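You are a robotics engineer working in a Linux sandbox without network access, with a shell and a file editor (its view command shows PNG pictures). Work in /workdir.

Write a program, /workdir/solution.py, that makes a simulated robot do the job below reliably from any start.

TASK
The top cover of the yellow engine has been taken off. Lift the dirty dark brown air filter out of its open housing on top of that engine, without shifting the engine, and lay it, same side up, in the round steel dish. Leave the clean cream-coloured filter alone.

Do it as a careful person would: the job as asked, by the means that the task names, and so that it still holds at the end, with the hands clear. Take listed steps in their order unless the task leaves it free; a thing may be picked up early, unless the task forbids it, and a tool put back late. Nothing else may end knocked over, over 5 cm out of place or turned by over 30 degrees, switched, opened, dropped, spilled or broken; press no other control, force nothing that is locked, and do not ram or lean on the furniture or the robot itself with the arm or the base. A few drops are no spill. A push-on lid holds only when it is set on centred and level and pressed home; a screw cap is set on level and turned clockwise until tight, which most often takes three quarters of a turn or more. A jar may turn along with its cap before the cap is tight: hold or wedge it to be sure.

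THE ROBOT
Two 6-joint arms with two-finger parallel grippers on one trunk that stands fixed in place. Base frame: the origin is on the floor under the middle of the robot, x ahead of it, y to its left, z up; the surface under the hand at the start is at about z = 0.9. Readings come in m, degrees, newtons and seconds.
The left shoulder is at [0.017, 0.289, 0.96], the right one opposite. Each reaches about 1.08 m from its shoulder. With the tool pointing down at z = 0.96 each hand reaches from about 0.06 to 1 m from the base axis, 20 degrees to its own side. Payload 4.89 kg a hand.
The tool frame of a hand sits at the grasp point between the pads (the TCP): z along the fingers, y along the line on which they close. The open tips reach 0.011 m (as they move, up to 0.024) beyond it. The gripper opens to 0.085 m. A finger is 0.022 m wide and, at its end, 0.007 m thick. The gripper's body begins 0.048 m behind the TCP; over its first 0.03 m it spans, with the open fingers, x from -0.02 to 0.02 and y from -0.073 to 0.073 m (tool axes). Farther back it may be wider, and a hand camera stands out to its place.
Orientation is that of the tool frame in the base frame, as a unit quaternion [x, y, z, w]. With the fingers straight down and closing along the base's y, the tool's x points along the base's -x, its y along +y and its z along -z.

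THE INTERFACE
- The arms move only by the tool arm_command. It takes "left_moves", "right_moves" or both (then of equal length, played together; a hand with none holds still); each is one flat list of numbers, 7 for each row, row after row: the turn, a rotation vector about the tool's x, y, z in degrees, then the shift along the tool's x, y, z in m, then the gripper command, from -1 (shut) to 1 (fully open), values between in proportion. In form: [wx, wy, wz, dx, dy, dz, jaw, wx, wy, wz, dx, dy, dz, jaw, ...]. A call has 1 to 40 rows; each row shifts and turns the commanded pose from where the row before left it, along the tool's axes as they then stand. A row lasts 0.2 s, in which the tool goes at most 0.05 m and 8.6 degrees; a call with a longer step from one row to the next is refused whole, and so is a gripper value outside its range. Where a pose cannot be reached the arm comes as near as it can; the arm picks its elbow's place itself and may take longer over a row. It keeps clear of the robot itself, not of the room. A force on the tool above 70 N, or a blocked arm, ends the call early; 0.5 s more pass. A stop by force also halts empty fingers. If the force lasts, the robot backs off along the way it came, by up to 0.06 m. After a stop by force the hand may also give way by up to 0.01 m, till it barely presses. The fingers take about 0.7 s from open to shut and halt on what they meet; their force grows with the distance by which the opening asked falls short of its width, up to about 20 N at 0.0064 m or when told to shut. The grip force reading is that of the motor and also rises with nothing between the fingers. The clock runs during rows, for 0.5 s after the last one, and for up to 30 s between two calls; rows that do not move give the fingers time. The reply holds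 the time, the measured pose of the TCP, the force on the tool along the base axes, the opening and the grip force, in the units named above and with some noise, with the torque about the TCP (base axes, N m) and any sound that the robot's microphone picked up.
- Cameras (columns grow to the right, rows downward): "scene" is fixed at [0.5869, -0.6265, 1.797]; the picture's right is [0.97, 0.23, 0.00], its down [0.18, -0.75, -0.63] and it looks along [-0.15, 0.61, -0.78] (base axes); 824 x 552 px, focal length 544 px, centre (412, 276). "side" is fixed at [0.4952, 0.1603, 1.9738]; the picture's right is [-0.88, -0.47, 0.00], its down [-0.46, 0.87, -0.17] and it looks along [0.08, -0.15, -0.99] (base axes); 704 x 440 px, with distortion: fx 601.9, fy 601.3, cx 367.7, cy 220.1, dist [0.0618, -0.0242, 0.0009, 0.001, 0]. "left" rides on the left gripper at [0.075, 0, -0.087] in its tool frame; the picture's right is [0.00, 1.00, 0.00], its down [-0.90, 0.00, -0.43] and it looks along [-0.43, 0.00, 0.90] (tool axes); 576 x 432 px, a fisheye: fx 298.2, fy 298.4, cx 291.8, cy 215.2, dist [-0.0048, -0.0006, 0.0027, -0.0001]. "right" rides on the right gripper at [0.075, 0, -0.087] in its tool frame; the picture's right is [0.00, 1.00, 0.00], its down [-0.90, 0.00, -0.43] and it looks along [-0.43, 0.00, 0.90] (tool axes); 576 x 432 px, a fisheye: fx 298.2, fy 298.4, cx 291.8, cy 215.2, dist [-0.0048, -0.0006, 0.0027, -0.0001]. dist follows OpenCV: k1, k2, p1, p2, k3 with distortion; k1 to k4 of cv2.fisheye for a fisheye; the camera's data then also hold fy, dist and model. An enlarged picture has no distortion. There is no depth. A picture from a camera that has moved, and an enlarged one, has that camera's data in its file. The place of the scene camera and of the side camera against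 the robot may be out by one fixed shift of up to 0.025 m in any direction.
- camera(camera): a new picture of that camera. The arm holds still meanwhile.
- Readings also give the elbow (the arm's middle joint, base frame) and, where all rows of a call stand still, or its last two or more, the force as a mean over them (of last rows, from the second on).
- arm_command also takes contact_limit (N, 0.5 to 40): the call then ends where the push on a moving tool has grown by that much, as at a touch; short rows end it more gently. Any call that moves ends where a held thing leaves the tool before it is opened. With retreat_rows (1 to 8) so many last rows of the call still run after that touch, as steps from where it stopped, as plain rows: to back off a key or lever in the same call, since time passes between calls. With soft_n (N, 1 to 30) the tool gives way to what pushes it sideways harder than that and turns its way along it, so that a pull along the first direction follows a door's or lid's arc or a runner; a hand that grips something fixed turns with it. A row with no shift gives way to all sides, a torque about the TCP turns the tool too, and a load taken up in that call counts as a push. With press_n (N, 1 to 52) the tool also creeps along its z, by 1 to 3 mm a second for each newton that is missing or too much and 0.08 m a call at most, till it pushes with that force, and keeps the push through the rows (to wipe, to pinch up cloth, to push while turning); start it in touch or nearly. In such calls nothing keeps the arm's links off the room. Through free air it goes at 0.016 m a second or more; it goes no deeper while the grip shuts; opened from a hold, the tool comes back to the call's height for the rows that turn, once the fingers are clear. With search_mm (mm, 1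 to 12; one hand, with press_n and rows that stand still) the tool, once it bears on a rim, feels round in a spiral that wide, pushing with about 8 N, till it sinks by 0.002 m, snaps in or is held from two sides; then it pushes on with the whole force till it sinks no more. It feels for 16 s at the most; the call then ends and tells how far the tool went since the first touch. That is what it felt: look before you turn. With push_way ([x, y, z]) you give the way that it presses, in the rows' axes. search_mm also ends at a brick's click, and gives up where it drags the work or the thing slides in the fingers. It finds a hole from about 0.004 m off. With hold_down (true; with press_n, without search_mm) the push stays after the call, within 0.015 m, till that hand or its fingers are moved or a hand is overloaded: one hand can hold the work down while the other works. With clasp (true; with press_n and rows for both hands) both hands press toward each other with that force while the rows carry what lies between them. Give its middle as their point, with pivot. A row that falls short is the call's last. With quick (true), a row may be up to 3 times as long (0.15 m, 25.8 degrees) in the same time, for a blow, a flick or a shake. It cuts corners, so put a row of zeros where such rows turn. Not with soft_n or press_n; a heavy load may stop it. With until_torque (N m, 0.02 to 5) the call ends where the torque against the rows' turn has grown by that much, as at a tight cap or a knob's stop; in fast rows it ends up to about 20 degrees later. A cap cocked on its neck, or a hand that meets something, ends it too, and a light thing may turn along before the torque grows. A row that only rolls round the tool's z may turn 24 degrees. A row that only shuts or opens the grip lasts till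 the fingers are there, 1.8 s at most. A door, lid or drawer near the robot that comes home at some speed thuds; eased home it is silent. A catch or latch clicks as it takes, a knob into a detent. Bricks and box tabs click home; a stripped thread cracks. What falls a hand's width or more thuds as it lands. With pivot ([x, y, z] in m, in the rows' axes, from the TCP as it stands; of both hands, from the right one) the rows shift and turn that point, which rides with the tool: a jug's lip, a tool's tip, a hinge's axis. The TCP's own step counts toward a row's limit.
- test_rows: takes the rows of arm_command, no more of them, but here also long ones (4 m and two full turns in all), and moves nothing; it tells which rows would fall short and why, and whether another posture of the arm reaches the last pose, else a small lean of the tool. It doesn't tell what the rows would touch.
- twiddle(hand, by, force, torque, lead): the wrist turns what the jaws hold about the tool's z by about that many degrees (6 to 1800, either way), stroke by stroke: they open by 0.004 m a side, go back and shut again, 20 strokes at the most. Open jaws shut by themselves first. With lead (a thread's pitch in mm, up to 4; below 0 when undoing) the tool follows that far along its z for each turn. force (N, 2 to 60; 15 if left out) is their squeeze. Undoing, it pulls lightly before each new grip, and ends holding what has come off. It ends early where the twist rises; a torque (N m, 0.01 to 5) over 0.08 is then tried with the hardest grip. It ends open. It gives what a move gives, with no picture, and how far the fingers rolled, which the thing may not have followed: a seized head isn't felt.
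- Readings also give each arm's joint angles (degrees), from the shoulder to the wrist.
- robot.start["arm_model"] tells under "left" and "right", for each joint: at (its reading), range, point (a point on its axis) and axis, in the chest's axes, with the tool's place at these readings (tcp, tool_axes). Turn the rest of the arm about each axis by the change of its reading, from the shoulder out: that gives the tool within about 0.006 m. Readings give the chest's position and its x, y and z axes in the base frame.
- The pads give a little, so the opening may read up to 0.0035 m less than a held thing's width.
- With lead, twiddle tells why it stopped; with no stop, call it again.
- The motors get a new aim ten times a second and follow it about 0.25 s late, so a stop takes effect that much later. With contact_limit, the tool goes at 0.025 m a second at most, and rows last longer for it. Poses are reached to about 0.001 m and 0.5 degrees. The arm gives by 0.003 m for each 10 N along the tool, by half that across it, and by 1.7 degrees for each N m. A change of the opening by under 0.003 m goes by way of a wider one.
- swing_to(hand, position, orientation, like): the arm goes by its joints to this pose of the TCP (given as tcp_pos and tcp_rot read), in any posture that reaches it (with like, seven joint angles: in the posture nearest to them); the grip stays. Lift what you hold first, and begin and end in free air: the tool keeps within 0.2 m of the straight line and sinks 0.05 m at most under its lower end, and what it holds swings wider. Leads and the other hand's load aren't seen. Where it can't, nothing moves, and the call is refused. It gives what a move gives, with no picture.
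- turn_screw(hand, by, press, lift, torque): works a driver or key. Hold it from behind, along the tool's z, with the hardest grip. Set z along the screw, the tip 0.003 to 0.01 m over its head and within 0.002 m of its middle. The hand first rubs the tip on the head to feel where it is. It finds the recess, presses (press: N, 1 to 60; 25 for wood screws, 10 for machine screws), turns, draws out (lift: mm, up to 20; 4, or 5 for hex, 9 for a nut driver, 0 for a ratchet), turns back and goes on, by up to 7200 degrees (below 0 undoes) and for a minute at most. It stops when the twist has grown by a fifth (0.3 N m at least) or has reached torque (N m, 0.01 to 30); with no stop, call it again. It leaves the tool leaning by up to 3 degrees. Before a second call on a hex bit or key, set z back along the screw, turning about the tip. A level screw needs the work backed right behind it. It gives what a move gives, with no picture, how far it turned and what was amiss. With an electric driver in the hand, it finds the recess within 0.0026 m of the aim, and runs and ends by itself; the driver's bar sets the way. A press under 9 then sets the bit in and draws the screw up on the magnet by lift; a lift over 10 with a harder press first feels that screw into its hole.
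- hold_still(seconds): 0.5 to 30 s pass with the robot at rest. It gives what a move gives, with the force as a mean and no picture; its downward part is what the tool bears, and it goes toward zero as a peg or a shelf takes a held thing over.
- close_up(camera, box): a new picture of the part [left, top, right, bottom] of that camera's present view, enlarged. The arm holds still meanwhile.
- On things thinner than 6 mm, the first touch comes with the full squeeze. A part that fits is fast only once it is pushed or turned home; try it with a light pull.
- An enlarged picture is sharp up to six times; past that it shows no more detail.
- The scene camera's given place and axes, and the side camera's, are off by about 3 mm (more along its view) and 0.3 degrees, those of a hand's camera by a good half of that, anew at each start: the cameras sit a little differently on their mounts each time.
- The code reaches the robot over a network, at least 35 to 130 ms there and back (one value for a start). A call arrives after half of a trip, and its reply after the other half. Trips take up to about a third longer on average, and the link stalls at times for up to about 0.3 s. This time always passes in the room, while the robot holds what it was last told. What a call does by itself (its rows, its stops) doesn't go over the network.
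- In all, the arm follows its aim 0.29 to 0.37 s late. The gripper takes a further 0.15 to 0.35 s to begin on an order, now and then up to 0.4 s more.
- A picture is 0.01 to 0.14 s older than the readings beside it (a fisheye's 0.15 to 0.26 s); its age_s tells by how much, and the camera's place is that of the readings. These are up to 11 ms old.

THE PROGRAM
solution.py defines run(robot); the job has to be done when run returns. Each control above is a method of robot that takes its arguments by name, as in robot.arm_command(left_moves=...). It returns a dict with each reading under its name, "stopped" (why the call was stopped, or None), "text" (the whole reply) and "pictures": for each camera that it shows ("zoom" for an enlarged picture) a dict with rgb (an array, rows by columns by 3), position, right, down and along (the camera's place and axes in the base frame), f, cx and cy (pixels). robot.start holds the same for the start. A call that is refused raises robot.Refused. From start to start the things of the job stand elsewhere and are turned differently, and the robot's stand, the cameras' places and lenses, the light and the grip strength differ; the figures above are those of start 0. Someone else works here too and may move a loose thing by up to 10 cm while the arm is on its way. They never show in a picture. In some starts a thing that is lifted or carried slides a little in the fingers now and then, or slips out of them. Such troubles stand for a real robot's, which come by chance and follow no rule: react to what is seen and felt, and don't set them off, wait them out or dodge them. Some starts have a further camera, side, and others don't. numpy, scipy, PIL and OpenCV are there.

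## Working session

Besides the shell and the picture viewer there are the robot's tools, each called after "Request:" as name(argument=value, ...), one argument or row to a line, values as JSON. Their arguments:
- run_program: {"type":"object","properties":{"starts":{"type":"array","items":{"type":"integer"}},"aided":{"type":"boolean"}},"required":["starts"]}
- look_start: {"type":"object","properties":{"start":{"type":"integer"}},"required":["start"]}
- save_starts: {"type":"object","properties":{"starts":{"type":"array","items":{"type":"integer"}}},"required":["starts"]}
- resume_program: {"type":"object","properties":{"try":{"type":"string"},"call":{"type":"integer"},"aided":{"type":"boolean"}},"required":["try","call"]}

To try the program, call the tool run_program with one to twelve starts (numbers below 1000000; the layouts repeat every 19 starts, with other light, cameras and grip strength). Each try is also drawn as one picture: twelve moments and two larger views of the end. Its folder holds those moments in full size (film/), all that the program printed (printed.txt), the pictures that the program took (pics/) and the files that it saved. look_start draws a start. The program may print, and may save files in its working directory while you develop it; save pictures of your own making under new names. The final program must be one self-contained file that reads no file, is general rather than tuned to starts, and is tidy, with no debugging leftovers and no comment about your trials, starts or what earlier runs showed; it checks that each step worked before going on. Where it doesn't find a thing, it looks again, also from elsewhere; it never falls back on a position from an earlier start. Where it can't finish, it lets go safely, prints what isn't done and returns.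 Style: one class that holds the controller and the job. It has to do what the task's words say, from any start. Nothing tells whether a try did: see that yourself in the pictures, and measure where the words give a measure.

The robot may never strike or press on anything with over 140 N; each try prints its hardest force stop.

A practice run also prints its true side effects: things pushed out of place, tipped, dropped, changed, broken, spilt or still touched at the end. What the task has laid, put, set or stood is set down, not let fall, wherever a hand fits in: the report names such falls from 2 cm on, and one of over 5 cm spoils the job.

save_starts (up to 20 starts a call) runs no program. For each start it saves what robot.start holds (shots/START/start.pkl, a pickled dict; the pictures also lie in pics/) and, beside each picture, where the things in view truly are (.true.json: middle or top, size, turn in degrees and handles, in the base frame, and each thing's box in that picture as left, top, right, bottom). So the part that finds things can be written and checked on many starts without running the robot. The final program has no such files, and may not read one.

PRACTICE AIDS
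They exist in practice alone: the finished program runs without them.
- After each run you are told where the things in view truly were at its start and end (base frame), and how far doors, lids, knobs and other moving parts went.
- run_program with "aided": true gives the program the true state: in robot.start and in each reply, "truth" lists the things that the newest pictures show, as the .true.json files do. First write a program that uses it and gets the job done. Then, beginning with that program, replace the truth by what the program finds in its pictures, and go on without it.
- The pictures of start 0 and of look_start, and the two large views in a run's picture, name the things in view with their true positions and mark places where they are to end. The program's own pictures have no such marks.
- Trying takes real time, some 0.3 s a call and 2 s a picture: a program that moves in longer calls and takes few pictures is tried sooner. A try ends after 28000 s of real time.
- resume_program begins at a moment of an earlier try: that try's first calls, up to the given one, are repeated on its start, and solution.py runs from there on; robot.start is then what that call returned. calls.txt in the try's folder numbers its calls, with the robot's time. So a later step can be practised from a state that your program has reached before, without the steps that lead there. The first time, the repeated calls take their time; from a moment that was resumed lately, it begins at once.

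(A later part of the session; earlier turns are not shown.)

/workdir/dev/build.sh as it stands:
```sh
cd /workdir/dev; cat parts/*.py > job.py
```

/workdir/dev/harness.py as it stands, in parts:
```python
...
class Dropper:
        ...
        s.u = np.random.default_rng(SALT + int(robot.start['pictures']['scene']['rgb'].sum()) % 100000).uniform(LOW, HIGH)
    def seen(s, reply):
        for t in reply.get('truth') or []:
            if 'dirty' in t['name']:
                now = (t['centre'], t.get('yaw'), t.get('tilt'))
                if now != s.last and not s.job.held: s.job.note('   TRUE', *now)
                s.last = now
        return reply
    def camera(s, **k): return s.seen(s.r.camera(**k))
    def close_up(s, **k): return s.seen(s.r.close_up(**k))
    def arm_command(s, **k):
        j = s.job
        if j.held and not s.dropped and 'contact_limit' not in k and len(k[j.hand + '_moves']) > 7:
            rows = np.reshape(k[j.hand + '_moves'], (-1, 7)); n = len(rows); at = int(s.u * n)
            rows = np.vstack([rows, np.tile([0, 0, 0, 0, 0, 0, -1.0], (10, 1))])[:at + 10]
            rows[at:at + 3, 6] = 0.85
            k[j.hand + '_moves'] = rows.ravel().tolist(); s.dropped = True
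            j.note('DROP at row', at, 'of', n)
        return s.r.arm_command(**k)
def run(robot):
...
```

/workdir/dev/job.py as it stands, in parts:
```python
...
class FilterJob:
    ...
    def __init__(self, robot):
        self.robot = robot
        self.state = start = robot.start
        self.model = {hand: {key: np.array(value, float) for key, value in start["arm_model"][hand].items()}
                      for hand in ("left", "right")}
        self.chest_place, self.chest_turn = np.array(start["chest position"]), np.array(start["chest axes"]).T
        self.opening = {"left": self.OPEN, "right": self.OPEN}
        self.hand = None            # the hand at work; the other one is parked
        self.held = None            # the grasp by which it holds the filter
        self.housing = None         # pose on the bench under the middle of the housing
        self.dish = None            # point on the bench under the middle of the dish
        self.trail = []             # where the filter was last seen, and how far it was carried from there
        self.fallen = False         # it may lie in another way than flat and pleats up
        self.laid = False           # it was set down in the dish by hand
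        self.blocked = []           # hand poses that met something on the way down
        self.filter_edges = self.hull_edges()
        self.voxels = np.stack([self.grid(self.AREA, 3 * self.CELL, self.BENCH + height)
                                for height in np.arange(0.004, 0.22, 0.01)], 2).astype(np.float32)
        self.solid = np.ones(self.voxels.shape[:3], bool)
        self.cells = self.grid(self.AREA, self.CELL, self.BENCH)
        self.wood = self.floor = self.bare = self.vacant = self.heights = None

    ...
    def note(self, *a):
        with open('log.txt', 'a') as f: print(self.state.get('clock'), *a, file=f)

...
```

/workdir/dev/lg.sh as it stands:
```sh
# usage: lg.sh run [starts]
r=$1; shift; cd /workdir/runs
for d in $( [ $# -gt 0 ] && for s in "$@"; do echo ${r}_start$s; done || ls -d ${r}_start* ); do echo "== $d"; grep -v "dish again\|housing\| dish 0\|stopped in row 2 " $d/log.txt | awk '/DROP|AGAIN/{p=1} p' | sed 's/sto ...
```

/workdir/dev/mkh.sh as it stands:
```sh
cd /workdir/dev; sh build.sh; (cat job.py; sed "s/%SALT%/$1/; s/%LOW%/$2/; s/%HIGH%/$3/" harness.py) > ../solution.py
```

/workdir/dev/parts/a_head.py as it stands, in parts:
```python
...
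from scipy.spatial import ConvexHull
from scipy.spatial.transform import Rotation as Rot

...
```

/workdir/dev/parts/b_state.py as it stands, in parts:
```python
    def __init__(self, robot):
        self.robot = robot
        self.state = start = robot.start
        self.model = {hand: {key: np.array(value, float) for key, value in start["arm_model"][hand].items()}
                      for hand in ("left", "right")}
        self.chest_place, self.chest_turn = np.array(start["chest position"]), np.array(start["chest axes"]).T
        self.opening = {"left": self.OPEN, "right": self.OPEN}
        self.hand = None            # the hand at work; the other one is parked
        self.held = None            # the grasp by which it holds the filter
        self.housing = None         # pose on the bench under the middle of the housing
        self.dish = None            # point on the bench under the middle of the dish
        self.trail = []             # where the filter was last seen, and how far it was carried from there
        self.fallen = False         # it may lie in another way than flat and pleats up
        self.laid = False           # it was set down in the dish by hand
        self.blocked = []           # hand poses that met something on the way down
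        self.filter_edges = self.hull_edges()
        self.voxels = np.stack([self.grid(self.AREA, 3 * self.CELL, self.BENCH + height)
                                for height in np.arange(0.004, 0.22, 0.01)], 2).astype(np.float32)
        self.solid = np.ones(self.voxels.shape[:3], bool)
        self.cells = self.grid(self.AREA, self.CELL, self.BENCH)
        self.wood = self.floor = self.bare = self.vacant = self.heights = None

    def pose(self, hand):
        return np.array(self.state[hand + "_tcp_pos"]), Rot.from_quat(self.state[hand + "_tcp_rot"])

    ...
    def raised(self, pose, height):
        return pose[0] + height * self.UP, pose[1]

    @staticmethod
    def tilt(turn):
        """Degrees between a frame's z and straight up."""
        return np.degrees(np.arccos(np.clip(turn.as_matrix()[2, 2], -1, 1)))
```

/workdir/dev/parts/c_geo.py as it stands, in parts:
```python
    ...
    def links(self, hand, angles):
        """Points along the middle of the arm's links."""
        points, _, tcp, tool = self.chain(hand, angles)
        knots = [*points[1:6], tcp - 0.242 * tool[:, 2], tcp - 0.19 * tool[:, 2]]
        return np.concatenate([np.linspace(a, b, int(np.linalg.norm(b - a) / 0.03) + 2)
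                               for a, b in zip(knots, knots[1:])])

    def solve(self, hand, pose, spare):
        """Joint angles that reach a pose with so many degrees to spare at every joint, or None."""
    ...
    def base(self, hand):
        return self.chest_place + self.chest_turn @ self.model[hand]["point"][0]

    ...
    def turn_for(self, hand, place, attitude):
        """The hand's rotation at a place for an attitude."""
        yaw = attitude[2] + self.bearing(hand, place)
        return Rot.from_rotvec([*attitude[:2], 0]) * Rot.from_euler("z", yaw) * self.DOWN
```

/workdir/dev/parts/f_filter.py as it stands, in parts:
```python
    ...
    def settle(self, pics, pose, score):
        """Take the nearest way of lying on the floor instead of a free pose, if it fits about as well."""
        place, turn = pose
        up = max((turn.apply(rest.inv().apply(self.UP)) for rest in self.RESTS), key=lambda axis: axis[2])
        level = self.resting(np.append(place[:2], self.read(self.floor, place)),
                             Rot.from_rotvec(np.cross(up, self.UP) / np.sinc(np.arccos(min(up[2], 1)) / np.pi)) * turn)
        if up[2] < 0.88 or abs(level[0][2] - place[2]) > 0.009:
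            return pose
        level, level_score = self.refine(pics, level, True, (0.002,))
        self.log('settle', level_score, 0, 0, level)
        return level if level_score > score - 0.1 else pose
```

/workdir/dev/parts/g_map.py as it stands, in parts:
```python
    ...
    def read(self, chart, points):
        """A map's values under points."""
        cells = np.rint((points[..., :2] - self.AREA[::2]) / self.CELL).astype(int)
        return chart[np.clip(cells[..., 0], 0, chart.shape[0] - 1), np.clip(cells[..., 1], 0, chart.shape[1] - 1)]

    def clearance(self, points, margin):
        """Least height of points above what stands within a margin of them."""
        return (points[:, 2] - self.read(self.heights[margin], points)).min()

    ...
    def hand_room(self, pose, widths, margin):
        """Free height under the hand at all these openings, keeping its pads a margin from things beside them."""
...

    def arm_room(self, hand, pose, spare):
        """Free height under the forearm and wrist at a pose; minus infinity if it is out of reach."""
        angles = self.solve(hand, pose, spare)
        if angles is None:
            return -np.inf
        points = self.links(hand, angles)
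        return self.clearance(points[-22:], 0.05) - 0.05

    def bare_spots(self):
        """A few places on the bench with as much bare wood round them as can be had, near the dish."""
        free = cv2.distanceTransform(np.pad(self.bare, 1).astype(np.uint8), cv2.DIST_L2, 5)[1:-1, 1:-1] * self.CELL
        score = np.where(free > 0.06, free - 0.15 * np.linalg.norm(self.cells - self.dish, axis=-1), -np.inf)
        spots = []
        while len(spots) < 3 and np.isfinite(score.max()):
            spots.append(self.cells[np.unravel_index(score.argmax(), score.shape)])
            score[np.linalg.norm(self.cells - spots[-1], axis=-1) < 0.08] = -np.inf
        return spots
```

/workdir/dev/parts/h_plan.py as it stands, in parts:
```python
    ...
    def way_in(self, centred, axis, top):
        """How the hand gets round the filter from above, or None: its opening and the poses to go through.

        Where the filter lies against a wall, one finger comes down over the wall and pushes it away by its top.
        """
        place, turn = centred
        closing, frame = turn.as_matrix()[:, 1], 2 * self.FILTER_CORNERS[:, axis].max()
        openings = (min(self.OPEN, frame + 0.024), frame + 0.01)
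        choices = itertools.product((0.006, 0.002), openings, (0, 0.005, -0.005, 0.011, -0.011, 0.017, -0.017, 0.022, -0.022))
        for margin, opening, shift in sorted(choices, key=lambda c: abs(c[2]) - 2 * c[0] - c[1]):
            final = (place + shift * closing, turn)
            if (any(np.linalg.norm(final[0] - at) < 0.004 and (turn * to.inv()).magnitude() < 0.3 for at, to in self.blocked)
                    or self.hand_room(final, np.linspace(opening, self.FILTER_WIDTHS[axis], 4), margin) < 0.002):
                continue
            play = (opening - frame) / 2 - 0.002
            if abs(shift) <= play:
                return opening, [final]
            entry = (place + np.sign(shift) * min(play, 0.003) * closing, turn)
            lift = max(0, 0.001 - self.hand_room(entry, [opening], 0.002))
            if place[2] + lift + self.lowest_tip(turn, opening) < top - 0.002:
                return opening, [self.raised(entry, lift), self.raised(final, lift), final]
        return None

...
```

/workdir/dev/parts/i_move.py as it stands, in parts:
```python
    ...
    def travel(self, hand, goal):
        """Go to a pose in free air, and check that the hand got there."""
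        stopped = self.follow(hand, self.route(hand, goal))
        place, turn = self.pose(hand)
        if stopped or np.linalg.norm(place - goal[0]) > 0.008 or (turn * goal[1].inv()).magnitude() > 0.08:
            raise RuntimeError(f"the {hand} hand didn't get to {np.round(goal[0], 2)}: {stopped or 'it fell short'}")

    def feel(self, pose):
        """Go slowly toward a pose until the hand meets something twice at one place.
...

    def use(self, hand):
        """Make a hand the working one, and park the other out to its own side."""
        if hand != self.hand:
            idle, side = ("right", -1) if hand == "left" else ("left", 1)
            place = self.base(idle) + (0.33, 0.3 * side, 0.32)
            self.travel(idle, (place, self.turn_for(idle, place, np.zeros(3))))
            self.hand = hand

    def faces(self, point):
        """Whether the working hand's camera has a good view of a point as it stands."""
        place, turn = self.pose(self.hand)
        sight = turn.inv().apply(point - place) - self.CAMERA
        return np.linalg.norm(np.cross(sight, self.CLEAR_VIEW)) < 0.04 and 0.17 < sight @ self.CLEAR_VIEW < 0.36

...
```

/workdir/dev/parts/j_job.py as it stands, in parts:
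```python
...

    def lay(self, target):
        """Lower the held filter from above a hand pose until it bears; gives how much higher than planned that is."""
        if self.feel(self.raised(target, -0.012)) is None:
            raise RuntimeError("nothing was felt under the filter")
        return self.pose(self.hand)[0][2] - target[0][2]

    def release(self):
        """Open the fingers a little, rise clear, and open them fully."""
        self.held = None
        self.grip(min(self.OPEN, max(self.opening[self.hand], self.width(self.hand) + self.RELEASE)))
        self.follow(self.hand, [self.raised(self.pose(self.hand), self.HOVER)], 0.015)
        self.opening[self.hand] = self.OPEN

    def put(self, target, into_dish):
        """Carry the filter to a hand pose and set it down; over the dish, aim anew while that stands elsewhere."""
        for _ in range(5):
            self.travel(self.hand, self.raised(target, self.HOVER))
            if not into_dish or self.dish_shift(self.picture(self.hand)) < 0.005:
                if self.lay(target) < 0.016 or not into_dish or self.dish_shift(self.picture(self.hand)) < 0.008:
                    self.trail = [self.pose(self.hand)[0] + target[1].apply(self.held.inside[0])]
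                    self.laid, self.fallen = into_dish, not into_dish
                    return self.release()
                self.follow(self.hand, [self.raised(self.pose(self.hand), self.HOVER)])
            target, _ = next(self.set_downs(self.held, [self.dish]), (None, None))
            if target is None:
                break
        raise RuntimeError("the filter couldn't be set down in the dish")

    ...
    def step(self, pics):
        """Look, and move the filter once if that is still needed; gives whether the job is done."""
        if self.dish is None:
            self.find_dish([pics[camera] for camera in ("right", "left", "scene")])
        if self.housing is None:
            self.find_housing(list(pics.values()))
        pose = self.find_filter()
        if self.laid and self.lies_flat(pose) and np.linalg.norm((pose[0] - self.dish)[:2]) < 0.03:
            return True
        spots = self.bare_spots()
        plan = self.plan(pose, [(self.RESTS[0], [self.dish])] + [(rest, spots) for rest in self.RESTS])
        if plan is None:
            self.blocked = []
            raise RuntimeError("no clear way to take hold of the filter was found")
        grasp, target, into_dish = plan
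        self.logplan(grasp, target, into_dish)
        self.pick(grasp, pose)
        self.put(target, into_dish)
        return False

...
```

```bash
cd /workdir/dev; sh lg.sh 009 29 31 | grep -B1 settle | grep -v '^--'; cat > ed.py <<'EOF'
def sub(f,a,b):
    f='/workdir/dev/parts/'+f; s=open(f).read(); assert s.count(a)==1,(f,a,s.count(a)); open(f,'w').write(s.replace(a,b))
def swap(f,first,nxt,new):
    f='/workdir/dev/parts/'+f; s=open(f).read(); a=s.index(first); b=s.index(nxt,a+1) if nxt else len(s); open(f,'w').write(s[:a]+new+s[b:])
EOF
python3 - <<'EOF'
from ed import *
sub('b_state.py','''        self.blocked = []           # hand poses that met something on the way down
''','''        self.blocked = []           # hand poses that met something on the way down
        self.unreached = []         # hand poses that the arm fell short of
        self.parked_links = {hand: self.links(hand, self.solve(hand, self.parking(hand), 0)) for hand in self.model}
''')
sub('b_state.py','''    @staticmethod
    def tilt(turn):''','''    @staticmethod
    def other(hand):
        return "right" if hand == "left" else "left"

    @staticmethod
    def among(pose, poses, distance):
        """Whether a pose is within a distance of one of some poses, and turned about the same."""
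        return any(np.linalg.norm(pose[0] - place) < distance and (pose[1] * turn.inv()).magnitude() < 0.3
                   for place, turn in poses)

    @staticmethod
    def tilt(turn):''')
open('parts/c_geo.py','a').write('''
    def parking(self, hand):
        """The pose in which a hand waits, out to its own side."""
        place = self.base(hand) + (0.33, 0.3 if hand == "left" else -0.3, 0.32)
        return place, self.turn_for(hand, place, np.zeros(3))
''')
swap('g_map.py','    def arm_room','    def bare_spots','''    def arm_room(self, hand, pose, spare):
        """Free height under the forearm and wrist at a pose; minus infinity if the arm can't get there."""
        angles = self.solve(hand, pose, spare)
        if angles is None or self.among(pose, self.unreached, 0.06):
            return -np.inf
        points = self.links(hand, angles)
        if cdist(points, self.parked_links[self.other(hand)]).min() < 0.25:
            return -np.inf
        return self.clearance(points[-22:], 0.05) - 0.05

''')
sub('a_head.py','from scipy.spatial.transform','from scipy.spatial.distance import cdist\nfrom scipy.spatial.transform')
sub('h_plan.py','''            if (any(np.linalg.norm(final[0] - at) < 0.004 and (turn * to.inv()).magnitude() < 0.3 for at, to in self.blocked)
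                    or self.hand_room(final, np.linspace(opening, self.FILTER_WIDTHS[axis], 4), margin) < 0.002):
''','''            widths = np.linspace(opening, self.FILTER_WIDTHS[axis], 4)
            if self.among(final, self.blocked, 0.004) or self.hand_room(final, widths, margin) < 0.002:
''')
sub('i_move.py','''            raise RuntimeError(f"the {hand} hand didn't get''','''            self.unreached.append(goal)
            raise RuntimeError(f"the {hand} hand didn't get''')
swap('i_move.py','    def use(','    def faces','''    def use(self, hand):
        """Make a hand the working one, and park the other."""
        if hand != self.hand:
            self.travel(self.other(hand), self.parking(self.other(hand)))
            self.hand = hand

''')
sub('j_job.py','            self.blocked = []\n','            self.blocked, self.unreached = [], []\n')
swap('j_job.py','    def lay(','    def release','''    def lay(self, target):
        """Lower the held filter from above a hand pose until it bears; gives whether that is at the right height."""
        short = self.feel(self.raised(target, -0.012))
        return short is not None and short < 0.028

''')
sub('j_job.py','self.lay(target) < 0.016 or','self.lay(target) or')
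sub('f_filter.py','''        if up[2] < 0.88 or abs(level[0][2] - place[2]) > 0.009:
            return pose''','''        sunk = level[0][2] - place[2]
        if up[2] < 0.88 or not -0.009 < sunk < 0.025:
            return pose''')
sub('f_filter.py','level_score > score - 0.1 else','level_score > score - 0.1 - 20 * max(sunk, 0) else')
EOF
sh build.sh; cat t13.py; python3 t13.py
```

```text
49.4 any 0.52 pl nan dk -0.72 [0.6708 0.1416 0.9034] [ 88. 2. -177.]
49.4 settle 0.36 [0.6688 0.1394 0.91 ] [ 87. 0. 180.]
108.0 any 0.50 pl nan dk -0.83 [ 0.451 -0.2367 0.9242] [-62. 2. 98.]
108.0 settle 0.46 [ 0.4528 -0.2379 0.9226] [-62. -0. 101.]
158.4 any 0.70 pl nan dk -0.58 [ 0.4176 -0.257 0.9097] [118. 1. 179.]
158.4 settle 0.70 [ 0.4175 -0.257 0.91 ] [119. 0. 180.]
205.5 any 0.64 pl 0.10 dk -1.06 [ 0.4464 -0.2399 0.9215] [81. 0. 99.]
205.5 settle 0.60 [ 0.4466 -0.24 0.9226] [ 81. 0. 101.]
59.8 any 0.53 pl nan dk -1.05 [0.6127 0.1689 0.9193] [ -58. 2. -102.]
59.8 settle 0.45 [0.6133 0.1675 0.9226] [ -58. 0. -101.]
141.9 any 0.59 pl nan dk -0.51 [0.4791 0.0825 0.9083] [ 19. 1. -176.]
141.9 settle 0.48 [0.4795 0.0821 0.91 ] [ 20. 0. 180.]
from t11 import *
for s in range(19):
    j,d,T=setup(s); j.hand='left'; f=np.array(T['dirty air filter']['centre']); t=time.time()
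    h,v=j.viewpoint(f+[0,0,.006],[]); print(s,'view',h,(v[0]-f).round(3),np.degrees(j.attitude(h,v)).round(),round(time.time()-t,1))
    for dy,dx,yaw in ((0,0,90),)+(((.075,.01,90),(-.055,-.01,100),(0.0,0,20)) if s%6==0 else ()):
        t=time.time(); sp=j.bare_spots(); p=j.plan((f+[dx,dy,0],Rot.from_euler('z',yaw,degrees=True)),[(j.RESTS[0],[j.dish])]+[(r,sp) for r in j.RESTS])
        print(round(time.time()-t,1),dy,end=''); j.logplan(*p) if p else print(' none')
0 view left [0.029 0.    0.103] [ 0. -0. 19.] 0.1
0.3 00.3 0.0750.3 -0.0551.2 0.01 view left [0.029 0.    0.103] [ 0. -0. 19.] 0.1
0.3 02 view left [0.029 0.    0.103] [ 0. -0. 18.] 0.1
0.3 03 view left [0.029 0.    0.103] [ 0. -0. 19.] 0.1
0.3 04 view left [0.029 0.    0.103] [ 0. -0. 18.] 0.1
0.3 05 view left [0.029 0.    0.103] [ 0. -0. 18.] 0.1
0.3 06 view left [0.008 0.    0.107] [  0. -12.  17.] 0.1
0.2 00.3 0.0750.3 -0.0551.2 0.07 view left [0.008 0.    0.107] [  0. -12.  13.] 0.1
0.3 08 view left [0.008 0.    0.107] [  0. -12.  22.] 0.1
0.3 09 view left [0.008 0.    0.107] [  0. -12.  22.] 0.1
0.3 010 view left [0.029 0.    0.103] [ 0. -0. 18.] 0.1
0.3 011 view left [0.008 0.    0.107] [  0. -12.  17.] 0.1
0.4 012 view left [0.029 0.    0.103] [ 0. -0. 19.] 0.1
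0.3 00.4 0.0750.4 -0.0551.3 0.013 view left [0.008 0.    0.107] [  0. -12.  17.] 0.1
0.3 014 view left [0.008 0.    0.107] [  0. -12.  22.] 0.1
0.3 015 view left [0.008 0.    0.107] [  0. -12.  17.] 0.1
0.3 016 view left [0.029 0.    0.103] [ 0. -0. 14.] 0.1
0.3 017 view left [0.008 0.    0.107] [  0. -12.  22.] 0.1
0.3 018 view left [0.008 0.    0.107] [  0. -12.  17.] 0.1
0.3 00.3 0.0750.3 -0.0551.2 0.0
```

```bash
cd /workdir/dev; grep "n 1 \[0.[78][05]. *0.[12][49] " log.txt | sed 's/.*->//' | tr '\n' ';'; rm log.txt; sh mkh.sh 3 0.62 0.88
```

```text
 [ 0.448 -0.296  0.939] [ 0. -0. -8.] dish; [ 0.448 -0.296  0.944] [ 0. -0.  2.] dish; [ 0.378 -0.064  0.939] [ 0. -0.  7.] dish; [ 0.414 -0.046  0.939] [ 0. -0.  3.] dish; [0.33  0.003 0.939] [ 0. -0.  7.] dish; [0.544 0.044 0.939] [ 0. -0.  8.] dish; [ 0.381 -0.045  0.939] [ 0. -0.  5.] dish; [ 0.584 -0.01   0.939] [ 0. -0.  9.] dish; [ 0.584 -0.01   0.944] [ 0. -0. -1.] dish; [ 0.495 -0.076  0.939] [ 0. -0. -1.] dish; [ 0.493 -0.33   0.939] [ 0. -0. 10.] dish; [ 0.433 -0.09   0.939] [ 0. -0.  4.] dish; [ 0.431 -0.029  0.939] [ 0. -0.  0.] dish; [ 0.506 -0.005  0.939] [ 0. -0. -6.] dish; [ 0.329 -0.101  0.939] [  0.  -0. -87.] dish; [ 0.329 -0.101  0.944] [  0.  -0. -97.] dish; [ 0.454 -0.187  0.939] [ 0. -0.  7.] dish; [ 0.47  -0.206  0.939] [ 0. -0.  7.] dish; [ 0.509 -0.168  0.939] [ 0. -0.  3.] dish; [ 0.454 -0.248  0.939] [ 0. -0.  9.] dish; [ 0.386 -0.188  0.939] [   0.   -0. -108.] dish; [ 0.438 -0.114  0.939] [  0.  -0. -95.] dish; [ 0.438 -0.114  0.944] [  0.  -0. -85.] dish;
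```

Request:
run_program(
  starts=[33,34,35,36,37,38],
  aided=true,
)

```text
start 33: the program ran to its end; ended at 164 s after 65 calls; force stops 0; side effects: parts dish was pushed out of place; picture: runs/011_start33/film.png
truly, at the start (base frame, m): dirty air filter middle [0.757, 0.14, 1.081], turned -90.0 degrees; steel parts dish middle [0.47, -0.206, 0.921], turned -86.0 degrees
truly, at the end (base frame, m): dirty air filter middle [0.485, -0.29, 0.924], turned -140.0 degrees; steel parts dish middle [0.486, -0.29, 0.921], turned -81.0 degrees; nylon door glide middle [0.63, -0.185, 0.916], turned -90.0 degrees; bent rail middle [0.613, -0.43, 0.91], turned to 18.0 degrees (shut -30.0, open 28.0); pinched door track middle [0.615, -0.43, 0.908], turned -90.0 degrees; large flat screwdriver middle [0.697, -0.253, 0.914], turned -86.0 degrees; air filter cover middle [0.42, -0.6, 0.927], turned -90.0 degrees; hammer middle [0.75, -0.549, 0.916], turned 82.0 degrees; clean air filter middle [0.81, -0.17, 0.91], turned -85.0 degrees; new spark plug middle [0.843, -0.35, 0.91], turned -90.0 degrees; bent rail middle [0.594, -0.81, 0.91], turned to -16.0 degrees (shut -30.0, open 28.0); spread door track middle [0.6, -0.81, 0.908], turned -90.0 degrees
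truly, parts that move: bent rail turns from -30 (shut) to 28 (open) degrees: -16 at the start, -16 to 18 on the way, 18 at the end; flywheel turns from 0 (shut) to 360 (open) degrees: -0 at the start, -0 to -0 on the way, 0 at the end; spray button slides from 0 (shut) to 3 (open) mm: -0 at the start, -0 to -0 on the way, -0 at the end; bent rail turns from -30 (shut) to 28 (open) degrees: 18 at the start, 18 to 18 on the way, 18 at the end; bent rail turns from -30 (shut) to 28 (open) degrees: -16 at the start, -16 to -16 on the way, -16 at the end
Looking again: the filter slipped out of the fingers
Looking again: no clear way to take hold of the filter was found
Done: the dirty filter lies in the dish, pleats up.

start 34: the program ran to its end; ended at 139 s after 64 calls; force stops 0; side effects: none; picture: runs/011_start34/film.png
truly, at the start (base frame, m): dirty air filter middle [0.807, 0.19, 1.081], turned -90.0 degrees; steel parts dish middle [0.509, -0.168, 0.921], turned -167.0 degrees; spray button middle [0.601, 0.267, 1.102], slid to -0.0 (shut 0.0, open 0.003); penetrating oil spray middle [0.601, 0.267, 0.998], turned -28.0 degrees; small washer middle [0.762, 0.381, 1.09], turned -90.0 degrees; steel shim plate middle [0.761, 0.379, 1.087], turned -90.0 degrees; small washer middle [0.765, 0.402, 1.09], turned -90.0 degrees
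truly, at the end (base frame, m): dirty air filter middle [0.506, -0.166, 0.924], turned 20.0 degrees; steel parts dish middle [0.509, -0.168, 0.921], turned -167.0 degrees; nylon door glide middle [0.68, -0.135, 0.916], turned -90.0 degrees; large flat screwdriver middle [0.747, -0.202, 0.914], turned -86.0 degrees; bent rail middle [0.663, -0.38, 0.91], turned to 18.0 degrees (shut -30.0, open 28.0); pinched door track middle [0.665, -0.38, 0.908], turned -90.0 degrees; clean air filter middle [0.86, -0.12, 0.91], turned -85.0 degrees; air filter cover middle [0.47, -0.55, 0.927], turned -90.0 degrees; hammer middle [0.8, -0.499, 0.916], turned 82.0 degrees; new spark plug middle [0.893, -0.3, 0.91], turned -90.0 degrees; bent rail middle [0.644, -0.76, 0.91], turned to -16.0 degrees (shut -30.0, open 28.0)
truly, parts that move: spray button slides from 0 (shut) to 3 (open) mm: -0 at the start, -0 to -0 on the way, -0 at the end; bent rail turns from -30 (shut) to 28 (open) degrees: -16 at the start, -16 to 18 on the way, 18 at the end; flywheel turns from 0 (shut) to 360 (open) degrees: -0 at the start, -0 to -0 on the way, 0 at the end; bent rail turns from -30 (shut) to 28 (open) degrees: 18 at the start, 18 to 18 on the way, 18 at the end; bent rail turns from -30 (shut) to 28 (open) degrees: -16 at the start, -16 to -16 on the way, -16 at the end
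Looking again: the filter slipped out of the fingers
Done: the dirty filter lies in the dish, pleats up.

start 35: the program ran to its end; ended at 92 s after 47 calls; force stops 0; side effects: none; picture: runs/011_start35/film.png
truly, at the start (base frame, m): dirty air filter middle [0.757, 0.24, 1.081], turned -90.0 degrees; steel parts dish middle [0.454, -0.248, 0.921], turned 165.0 degrees; spray button middle [0.551, 0.317, 1.102], slid to -0.0 (shut 0.0, open 0.003); brass slug middle [0.569, 0.593, 0.914], turned -106.0 degrees; small washer middle [0.715, 0.452, 1.09], turned -90.0 degrees; steel shim plate middle [0.711, 0.429, 1.087], turned -90.0 degrees; small washer middle [0.712, 0.431, 1.09], turned -90.0 degrees; flange nut middle [0.601, 0.74, 0.905], turned -90.0 degrees
truly, at the end (base frame, m): dirty air filter middle [0.459, -0.252, 0.924], turned -20.0 degrees; steel parts dish middle [0.454, -0.248, 0.921], turned 165.0 degrees; bent rail middle [0.613, -0.33, 0.91], turned to 18.0 degrees (shut -30.0, open 28.0); pinched door track middle [0.615, -0.33, 0.908], turned -90.0 degrees; nylon door glide middle [0.63, -0.085, 0.916], turned -90.0 degrees; air filter cover middle [0.42, -0.5, 0.927], turned -90.0 degrees; large flat screwdriver middle [0.697, -0.153, 0.914], turned -86.0 degrees; hammer middle [0.75, -0.449, 0.916], turned 82.0 degrees; bent rail middle [0.594, -0.71, 0.91], turned to -16.0 degrees (shut -30.0, open 28.0); new spark plug middle [0.843, -0.25, 0.91], turned -90.0 degrees; spread door track middle [0.6, -0.71, 0.908], turned -90.0 degrees; clean air filter middle [0.81, -0.07, 0.91], turned -85.0 degrees
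truly, parts that move: spray button slides from 0 (shut) to 3 (open) mm: -0 at the start, -0 to -0 on the way, -0 at the end; bent rail turns from -30 (shut) to 28 (open) degrees: -16 at the start, -16 to 18 on the way, 18 at the end; flywheel turns from 0 (shut) to 360 (open) degrees: -0 at the start, -0 to -0 on the way, 0 at the end; bent rail turns from -30 (shut) to 28 (open) degrees: 18 at the start, 18 to 18 on the way, 18 at the end; bent rail turns from -30 (shut) to 28 (open) degrees: -16 at the start, -16 to -16 on the way, -16 at the end
Looking again: the filter slipped out of the fingers
Done: the dirty filter lies in the dish, pleats up.

start 36: the program ran to its end; ended at 100 s after 45 calls; force stops 0; side effects: none; picture: runs/011_start36/film.png
truly, at the start (base frame, m): dirty air filter middle [0.757, 0.14, 1.081], turned -90.0 degrees; steel parts dish middle [0.386, -0.188, 0.921], turned -45.0 degrees; nylon door glide middle [0.63, -0.185, 0.916], turned -90.0 degrees; brass slug middle [0.569, 0.493, 0.914], turned -106.0 degrees; flange nut middle [0.601, 0.64, 0.905], turned -90.0 degrees; fuel cap middle [0.617, 0.942, 1.117], turned -100.0 degrees
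truly, at the end (base frame, m): dirty air filter middle [0.39, -0.187, 0.924], turned -40.0 degrees; steel parts dish middle [0.386, -0.188, 0.921], turned -45.0 degrees; nylon door glide middle [0.63, -0.185, 0.916], turned -90.0 degrees; large flat screwdriver middle [0.697, -0.253, 0.914], turned -86.0 degrees; air filter cover middle [0.42, -0.6, 0.927], turned -90.0 degrees; bent rail middle [0.613, -0.43, 0.91], turned to 18.0 degrees (shut -30.0, open 28.0); pinched door track middle [0.615, -0.43, 0.908], turned -90.0 degrees; bent rail middle [0.594, -0.81, 0.91], turned to -16.0 degrees (shut -30.0, open 28.0); spread door track middle [0.6, -0.81, 0.908], turned -90.0 degrees; spray button middle [0.551, 0.217, 1.102], slid to -0.0 (shut 0.0, open 0.003)
truly, parts that move: flywheel turns from 0 (shut) to 360 (open) degrees: -0 at the start, -0 to -0 on the way, 0 at the end; spray button slides from 0 (shut) to 3 (open) mm: -0 at the start, -0 to -0 on the way, -0 at the end; bent rail turns from -30 (shut) to 28 (open) degrees: 18 at the start, 18 to 18 on the way, 18 at the end; bent rail turns from -30 (shut) to 28 (open) degrees: 18 at the start, 18 to 18 on the way, 18 at the end; bent rail turns from -30 (shut) to 28 (open) degrees: -16 at the start, -16 to -16 on the way, -16 at the end
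Looking again: the filter slipped out of the fingers
Done: the dirty filter lies in the dish, pleats up.

start 37: the program ran to its end; ended at 201 s after 96 calls; force stops 0; side effects: parts dish was pushed out of place; picture: runs/011_start37/film.png
truly, at the start (base frame, m): dirty air filter middle [0.807, 0.19, 1.081], turned -90.0 degrees; steel parts dish middle [0.438, -0.114, 0.921], turned -120.0 degrees; spray button middle [0.601, 0.266, 1.102], slid to -0.0 (shut 0.0, open 0.003); penetrating oil spray middle [0.601, 0.266, 0.998], turned -28.0 degrees; small washer middle [0.762, 0.381, 1.09], turned -90.0 degrees; nylon door glide middle [0.68, -0.135, 0.916], turned -90.0 degrees; steel shim plate middle [0.761, 0.379, 1.087], turned -90.0 degrees; small washer middle [0.765, 0.402, 1.09], turned -90.0 degrees
truly, at the end (base frame, m): dirty air filter middle [0.387, -0.159, 0.924], turned 160.0 degrees; steel parts dish middle [0.386, -0.159, 0.921], turned -131.0 degrees; nylon door glide middle [0.68, -0.135, 0.916], turned -90.0 degrees; large flat screwdriver middle [0.747, -0.203, 0.914], turned -86.0 degrees; bent rail middle [0.663, -0.38, 0.91], turned to 18.0 degrees (shut -30.0, open 28.0); pinched door track middle [0.665, -0.38, 0.908], turned -90.0 degrees; spray button middle [0.601, 0.266, 1.102], slid to -0.0 (shut 0.0, open 0.003)
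truly, parts that move: spray button slides from 0 (shut) to 3 (open) mm: -0 at the start, -0 to -0 on the way, -0 at the end; bent rail turns from -30 (shut) to 28 (open) degrees: -16 at the start, -16 to 18 on the way, 18 at the end; flywheel turns from 0 (shut) to 360 (open) degrees: -0 at the start, -0 to -0 on the way, -0 at the end; bent rail turns from -30 (shut) to 28 (open) degrees: 18 at the start, 18 to 18 on the way, 18 at the end; bent rail turns from -30 (shut) to 28 (open) degrees: -16 at the start, -16 to -16 on the way, -16 at the end
Looking again: the filter isn't where it was
Looking again: the filter slipped out of the fingers
Looking again: the fingers didn't shut on the filter's sides
Looking again: the fingers didn't shut on the filter's sides
Done: the dirty filter lies in the dish, pleats up.

start 38: the program ran to its end; ended at 93 s after 47 calls; force stops 0; side effects: none; picture: runs/011_start38/film.png
truly, at the start (base frame, m): dirty air filter middle [0.707, 0.19, 1.081], turned -90.0 degrees; steel parts dish middle [0.448, -0.296, 0.921], turned 82.0 degrees; bent rail middle [0.563, -0.38, 0.91], turned to 18.0 degrees (shut -30.0, open 28.0); pinched door track middle [0.565, -0.38, 0.908], turned -90.0 degrees; brass slug middle [0.519, 0.543, 0.914], turned -106.0 degrees; spray button middle [0.501, 0.267, 1.102], slid to -0.0 (shut 0.0, open 0.003); small washer middle [0.665, 0.402, 1.09], turned -90.0 degrees; nylon door glide middle [0.58, -0.135, 0.916], turned -90.0 degrees; steel shim plate middle [0.661, 0.379, 1.087], turned -90.0 degrees; small washer middle [0.662, 0.381, 1.09], turned -90.0 degrees; flange nut middle [0.551, 0.69, 0.905], turned -90.0 degrees; large flat screwdriver middle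 [0.647, -0.202, 0.914], turned -86.0 degrees; flange nut middle [0.582, 0.705, 0.905], turned -65.0 degrees; engine side cover middle [0.634, 0.511, 0.919], turned -15.0 degrees; combination spanner middle [0.599, 0.692, 0.904], turned 28.0 degrees; air filter cover middle [0.37, -0.55, 0.927], turned -90.0 degrees
truly, at the end (base frame, m): dirty air filter middle [0.445, -0.299, 0.924], turned -160.0 degrees; steel parts dish middle [0.448, -0.296, 0.921], turned 82.0 degrees; bent rail middle [0.563, -0.38, 0.91], turned to 18.0 degrees (shut -30.0, open 28.0); pinched door track middle [0.565, -0.38, 0.908], turned -90.0 degrees; nylon door glide middle [0.58, -0.135, 0.916], turned -90.0 degrees; air filter cover middle [0.37, -0.55, 0.927], turned -90.0 degrees; large flat screwdriver middle [0.647, -0.202, 0.914], turned -86.0 degrees; hammer middle [0.7, -0.499, 0.916], turned 82.0 degrees; new spark plug middle [0.793, -0.3, 0.91], turned -90.0 degrees; bent rail middle [0.544, -0.76, 0.91], turned to -16.0 degrees (shut -30.0, open 28.0); spread door track middle [0.55, -0.76, 0.908], turned -90.0 degrees; clean air filter middle [0.76, -0.12, 0.91], turned -85.0 degrees
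truly, parts that move: bent rail turns from -30 (shut) to 28 (open) degrees: 18 at the start, -16 to 18 on the way, -16 at the end; spray button slides from 0 (shut) to 3 (open) mm: -0 at the start, -0 to -0 on the way, -0 at the end; flywheel turns from 0 (shut) to 360 (open) degrees: -0 at the start, -0 to -0 on the way, -0 at the end; bent rail turns from -30 (shut) to 28 (open) degrees: 18 at the start, 18 to 18 on the way, 18 at the end; bent rail turns from -30 (shut) to 28 (open) degrees: -16 at the start, -16 to -16 on the way, -16 at the end
Looking again: the filter slipped out of the fingers
Done: the dirty filter lies in the dish, pleats up.
```

```bash
cd /workdir/dev; sh lg.sh 011 | grep -v "flat"
```

```text
== 011_start33
24.9 DROP at row 14 of 17
31.9 AGAIN slip
32.9 TRUE [0.51, -0.164, 0.91] -123.0 0
55.2 any 0.69 pl 0.30 dk -1.06 [ 0.5111 -0.1643 0.9114] [57. 2. 2.]
55.2 settle 0.67 [ 0.5116 -0.1639 0.91 ] [57. 0. 0.]
55.2 AGAIN no clear way to take hold of the filter was found
106.0 any 0.03 pl nan dk -0.84 [ 0.5497 -0.2378 0.9355] [ -52. -2. -121.]
126.3 any 0.70 pl 0.37 dk -1.21 [ 0.5112 -0.165 0.91 ] [57. 3. 6.]
126.3 settle 0.69 [ 0.5108 -0.165 0.91 ] [57. 0. 0.]
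126.3 plan left w 0.064 open 0.085 n 1 [ 0.5073 -0.1569 0.93 ] [-11. -17. 20.] -> [ 0.482 -0.285 0.944] [-15. -13. 9.] dish
155.2 stop 13 : [0.4823, -0.2856, 0.9445] [-0.2, 0.0, 0.7] 0.0641
156.3 stop 3 : [0.4811, -0.2852, 0.9445] [0.1, 0.2, 0.9] 0.0641
159.3 TRUE [0.485, -0.29, 0.924] -140.0 0
== 011_start34
22.4 DROP at row 14 of 17
29.2 AGAIN slip
30.1 TRUE [0.606, -0.054, 0.91] 50.0 180
55.0 any 0.67 pl nan dk -0.64 [ 0.6051 -0.0542 0.9099] [ 49. 0. 177.]
55.0 settle 0.66 [ 0.6047 -0.0539 0.91 ] [ 50. 0. 180.]
55.0 plan left w 0.064 open 0.085 n 1 [ 0.6128 -0.0608 0.9284] [19. 23. 1.] -> [0.578 0.05 0.937] [-24. -42. 6.] rest 101
82.2 stop 13 : [0.5783, 0.0502, 0.936] [0.4, 0.1, -0.7] 0.07
83.3 stop 3 : [0.5782, 0.0502, 0.9359] [-1.0, -0.4, 0.9] 0.07
88.8 TRUE [0.592, 0.042, 0.923] 60.0 101
102.0 any 0.56 pl nan dk -1.09 [0.5914 0.041 0.9238] [ 59. -3. 102.]
102.0 settle 0.55 [0.591 0.0402 0.9226] [ 59. -0. 101.]
102.0 plan left w 0.064 open 0.085 n 1 [0.6042 0.0324 0.9374] [23. 40. 5.] -> [ 0.503 -0.156 0.947] [-37. -13. -18.] dish
129.8 stop 12 : [0.5033, -0.156, 0.948] [0.2, 0.0, -0.2] 0.064
130.9 stop 3 : [0.5028, -0.1558, 0.9478] [-0.4, 0.5, -0.1] 0.064
136.4 TRUE [0.506, -0.166, 0.924] 20.0 0
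== 011_start35
24.2 DROP at row 17 of 21
30.4 AGAIN slip
31.3 TRUE [0.509, -0.166, 0.931] -131.0 44
56.0 any 0.50 pl 0.59 dk -1.51 [ 0.5113 -0.1656 0.9279] [49. 43. 4.]
56.0 plan left w 0.042 open 0.072 n 1 [ 0.5167 -0.1613 0.9465] [-12. 16. -81.] -> [ 0.463 -0.251 0.942] [ 8. 22. 39.] dish
82.8 stop 13 : [0.4634, -0.252, 0.9427] [0.6, 0.3, -0.3] 0.0464
83.9 stop 3 : [0.4634, -0.2518, 0.9424] [0.0, 0.1, -0.4] 0.0464
88.7 TRUE [0.459, -0.252, 0.924] -20.0 0
== 011_start36
23.8 DROP at row 15 of 18
31.0 AGAIN slip
31.9 TRUE [0.389, -0.18, 0.924] -146.0 0
56.0 any 0.59 pl 0.31 dk -1.12 [ 0.3881 -0.1796 0.9238] [-146. 0. 2.]
56.0 settle 0.59 [ 0.3883 -0.1796 0.924 ] [-146. 0. 0.]
56.0 plan left w 0.064 open 0.085 n 1 [ 0.3901 -0.1822 0.9389] [10. 7. 6.] -> [ 0.391 -0.186 0.939] [ -9. 8. 111.] dish
87.9 stop 13 : [0.3906, -0.1863, 0.9393] [0.0, -0.7, 1.5] 0.064
97.0 TRUE [0.39, -0.187, 0.924] -40.0 0
== 011_start37
15.2 AGAIN the filter isn't where it was
18.5 plan left w 0.064 open 0.085 n 3 [0.8219 0.1512 1.0962] [-0. -6. 19.] -> [ 0.433 -0.114 0.939] [-5. -4. 5.] dish
30.6 DROP at row 14 of 18
36.2 AGAIN slip
37.2 TRUE [0.52, -0.047, 0.91] -134.0 0
63.0 any 0.42 pl 0.36 dk -1.29 [ 0.5174 -0.0417 0.9265] [40. 36. -6.]
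63.0 plan left w 0.064 open 0.085 n 1 [ 0.5212 -0.0386 0.9419] [-23. 27. -5.] -> [ 0.442 -0.115 0.939] [4. 4. 4.] dish
83.1 AGAIN the fingers didn't shut on the filter's sides
86.5 TRUE [0.491, -0.07, 0.91] -137.0 0
95.2 any 0.35 pl 0.16 dk -1.28 [ 0.4973 -0.0586 0.9151] [ 28. 39. -16.]
95.2 plan left w 0.042 open 0.072 n 1 [ 0.5048 -0.0512 0.9445] [-22. 9. 82.] -> [ 0.411 -0.123 0.953] [-18. -10. -3.] dish
114.3 AGAIN the fingers didn't shut on the filter's sides
119.4 TRUE [0.502, -0.082, 0.91] -149.0 0
128.0 any 0.42 pl 0.37 dk -1.31 [ 0.5059 -0.0814 0.905 ] [-150. -5. 2.]
128.0 settle 0.27 [ 0.5052 -0.0836 0.91 ] [-148. 0. 0.]
128.0 plan right w 0.042 open 0.072 n 3 [ 0.5199 -0.0614 0.929 ] [-28. 44. -6.] -> [ 0.437 -0.119 0.956] [-25. 30. 1.] dish
185.6 stop 13 (right hand): [0.4077, -0.1671, 0.9557] [-0.3, 0.4, 0.7] 0.0418
186.7 stop 3 (right hand): [0.4082, -0.1664, 0.9531] [-0.9, 0.9, -0.2] 0.0418
190.2 stop 1 (right hand): [0.4079, -0.166, 0.9464] [-0.5, 0.2, 0.4] 0.0418
191.3 stop 1 (right hand): [0.4076, -0.1664, 0.946] [-0.7, -0.2, 0.8] 0.0418
197.8 TRUE [0.387, -0.159, 0.924] 160.0 0
== 011_start38
22.3 DROP at row 17 of 21
28.5 AGAIN slip
29.4 TRUE [0.458, -0.281, 0.924] -137.0 0
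54.5 any 0.52 pl 0.33 dk -0.85 [ 0.4552 -0.2826 0.9195] [43. 1. -1.]
54.5 settle 0.41 [ 0.4573 -0.2803 0.924 ] [43. 0. 0.]
54.5 plan left w 0.064 open 0.08 n 3 [ 0.4469 -0.2941 0.9389] [ 9. 8. 14.] -> [ 0.446 -0.299 0.939] [11. 4. -8.] dish
84.4 stop 13 : [0.4452, -0.2985, 0.9389] [0.4, 0.2, 0.9] 0.0639
90.1 TRUE [0.445, -0.299, 0.924] -160.0 0
```

```bash
cd /workdir; for s in 33 37; do grep "dish" runs/011_start$s/log.txt | grep -v plan | cut -c1-60 | tr '\n' ';'; echo; done; grep flat runs/011_start37/log.txt | head -3; ls runs/011_start33/pics/*.png | xargs -n1 basename | tr '\n' ' '; ls runs/011_start37/pics/*.png | xargs -n1 basename | tr '\n' ' '; ls runs/011_start33/film;  sed -n 10,20p runs/011_start33/calls.txt | tr '\n' ';'
```

```text
0.0    dish 0.88 [ 0.4665 -0.2075  0.9   ] ;46.6    dish again 0.65 [ 0.4882 -0.2899  0.9   ] ;92.8    dish again 0.80 [ 0.4884 -0.2901  0.9   ] ;117.8    dish again 0.67 [ 0.487  -0.2908  0.9   ] ;151.6    dish again 0.37 [ 0.4904 -0.293   0.9   ] ;161.7    dish again 0.58 [ 0.4852 -0.291   0.9   ] ;
0.0    dish 0.78 [ 0.4339 -0.1148  0.9   ] ;50.1    dish again 0.54 [ 0.4412 -0.1136  0.9   ] ;86.5    dish again 0.65 [ 0.4162 -0.132   0.9   ] ;119.4    dish again 0.45 [ 0.4224 -0.1312  0.9   ] ;173.9    dish again 0.48 [ 0.3872 -0.1641  0.9   ] ;176.7    dish 0.68 [ 0.3896 -0.1595  0.9   ] ;181.8    dish again 0.37 [ 0.3918 -0.1561  0.9   ] ;197.8    dish again 0.79 [ 0.3891 -0.1596  0.9   ] ;
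10.7    flat 0.78 pl 0.48 dk -1.27 [0.805  0.1881 1.081 ] [89.  0.  0.]
15.2    flat 0.36 pl 0.11 dk -0.33 [0.8231 0.1805 1.081 ] [91.  0.  0.]
18.5    flat 0.71 pl 0.45 dk -1.33 [0.8233 0.1292 1.081 ] [89.  0.  0.]
000_left.png 000_right.png 000_scene.png 000_side.png 005_left.png 006_left.png 007_left.png 008_zoom.png 011_zoom.png 019_left.png 021_left.png 024_left.png 026_left.png 027_scene.png 029_left.png 030_zoom.png 033_left.png 034_zoom.png 037_left.png 038_zoom.png 041_left.png 044_left.png 045_zoom.png 048_left.png 049_zoom.png 052_left.png 053_zoom.png 056_left.png 057_zoom.png 059_left.png 060_zoom.png 063_left.png 064_zoom.png 072_left.png 077_left.png 080_left.png 081_zoom.png 000_left.png 000_right.png 000_scene.png 000_side.png 004_left.png 005_left.png 007_left.png 008_zoom.png 010_zoom.png 012_left.png 015_left.png 016_zoom.png 018_zoom.png 029_left.png 031_left.png 034_left.png 036_left.png 037_scene.png 039_left.png 040_zoom.png 043_left.png 044_zoom.png 047_left.png 048_zoom.png 057_left.png 058_left.png 059_zoom.png 062_left.png 063_zoom.png 065_left.png 066_zoom.png 076_left.png 077_left.png 078_zoom.png 081_left.png 082_zoom.png 085_left.png 086_zoom.png 097_right.png 100_right.png 101_scene.png 103_right.png 115_right.png 116_right.png 117_zoom.png 00_0s.png
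01_12s.png
02_17s.png
03_32s.png
04_42s.png
05_55s.png
06_87s.png
07_98s.png
08_118s.png
09_142s.png
10_152s.png
11_164s.png
10 22.7 s arm_command;11 24.9 s arm_command;12 31.9 s arm_command;13 32.9 s arm_command;14 33.0 s camera;15 35.3 s arm_command;16 35.4 s camera;17 38.3 s arm_command;18 38.4 s camera;19 41.5 s arm_command;20 41.5 s camera;
```

View /workdir/runs/011_start33/film.png

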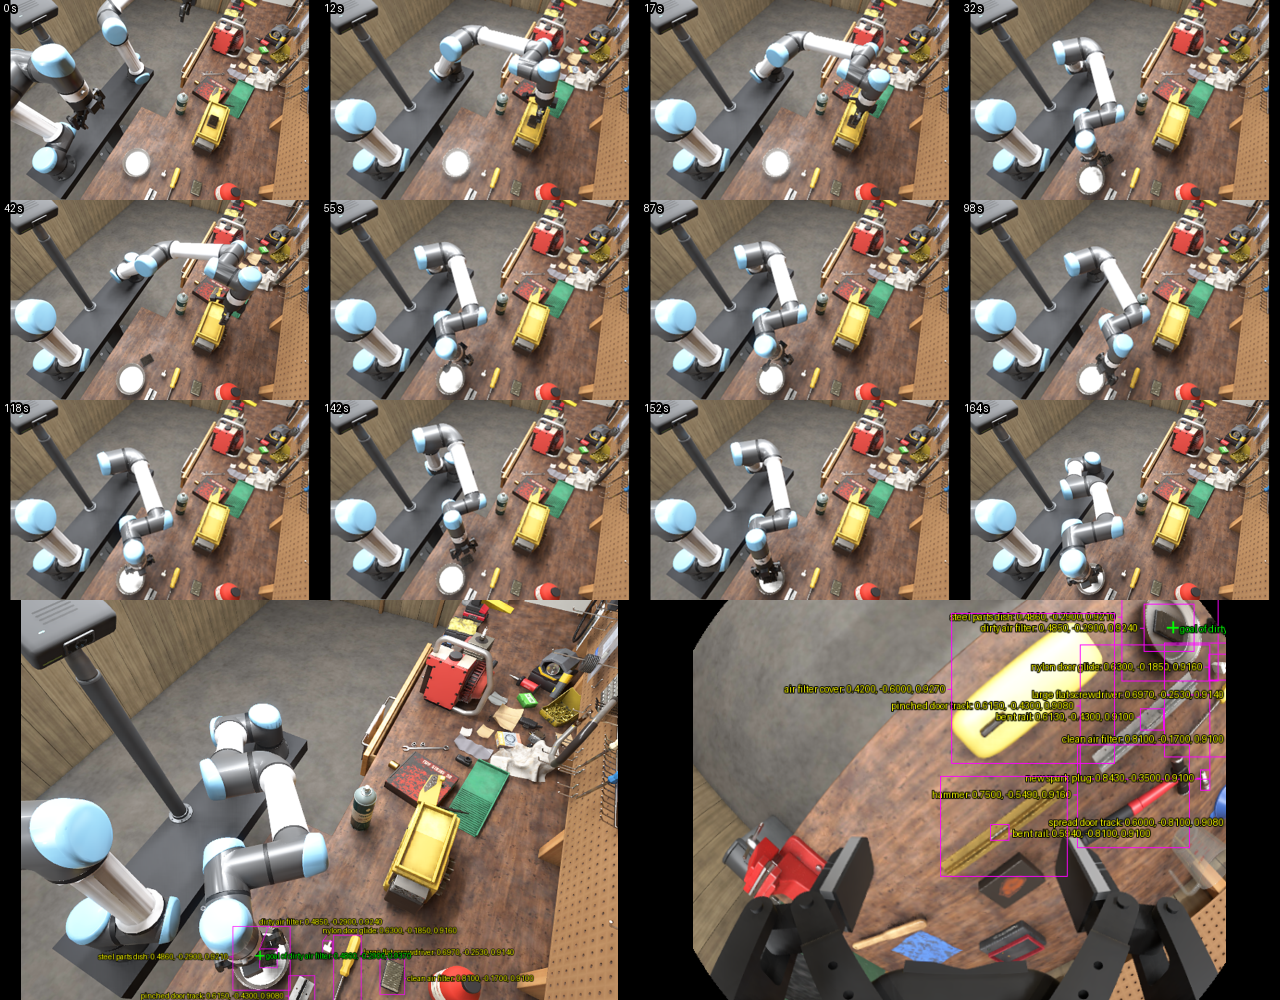

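```bash
cd /workdir/dev; python3 - <<'EOF'
s=open('harness.py').read()
s=s.replace("""        return reply
    def camera""","""            if 'dish' in t['name']:
                c = np.array(t['centre'])
                if s.dish is not None and np.linalg.norm(c - s.dish) > 0.003:
                    h = s.job.hand; s.job.note('   DISHMOVE', s.dish, c, 'in', what, 'tcp', reply.get(h + '_tcp_pos'), reply.get(h + '_gripper_width'))
                s.dish = c
        return reply
    def camera""").replace("def seen(s, reply):","dish = None\n    def seen(s, reply, what='pic'):")
s=s.replace("        return s.r.arm_command(**k)","        return s.seen(s.r.arm_command(**k), [(a, len(b) // 7 if 'moves' in a else b) for a, b in k.items()])")
s=s.replace("if now != s.last and not s.job.held:","if what != 'pic' and s.job.held: continue\n                if now != s.last and not s.job.held:")
open('harness.py','w').write(s)
EOF
sh mkh.sh 3 0.62 0.88
```

```text
(no output)
```

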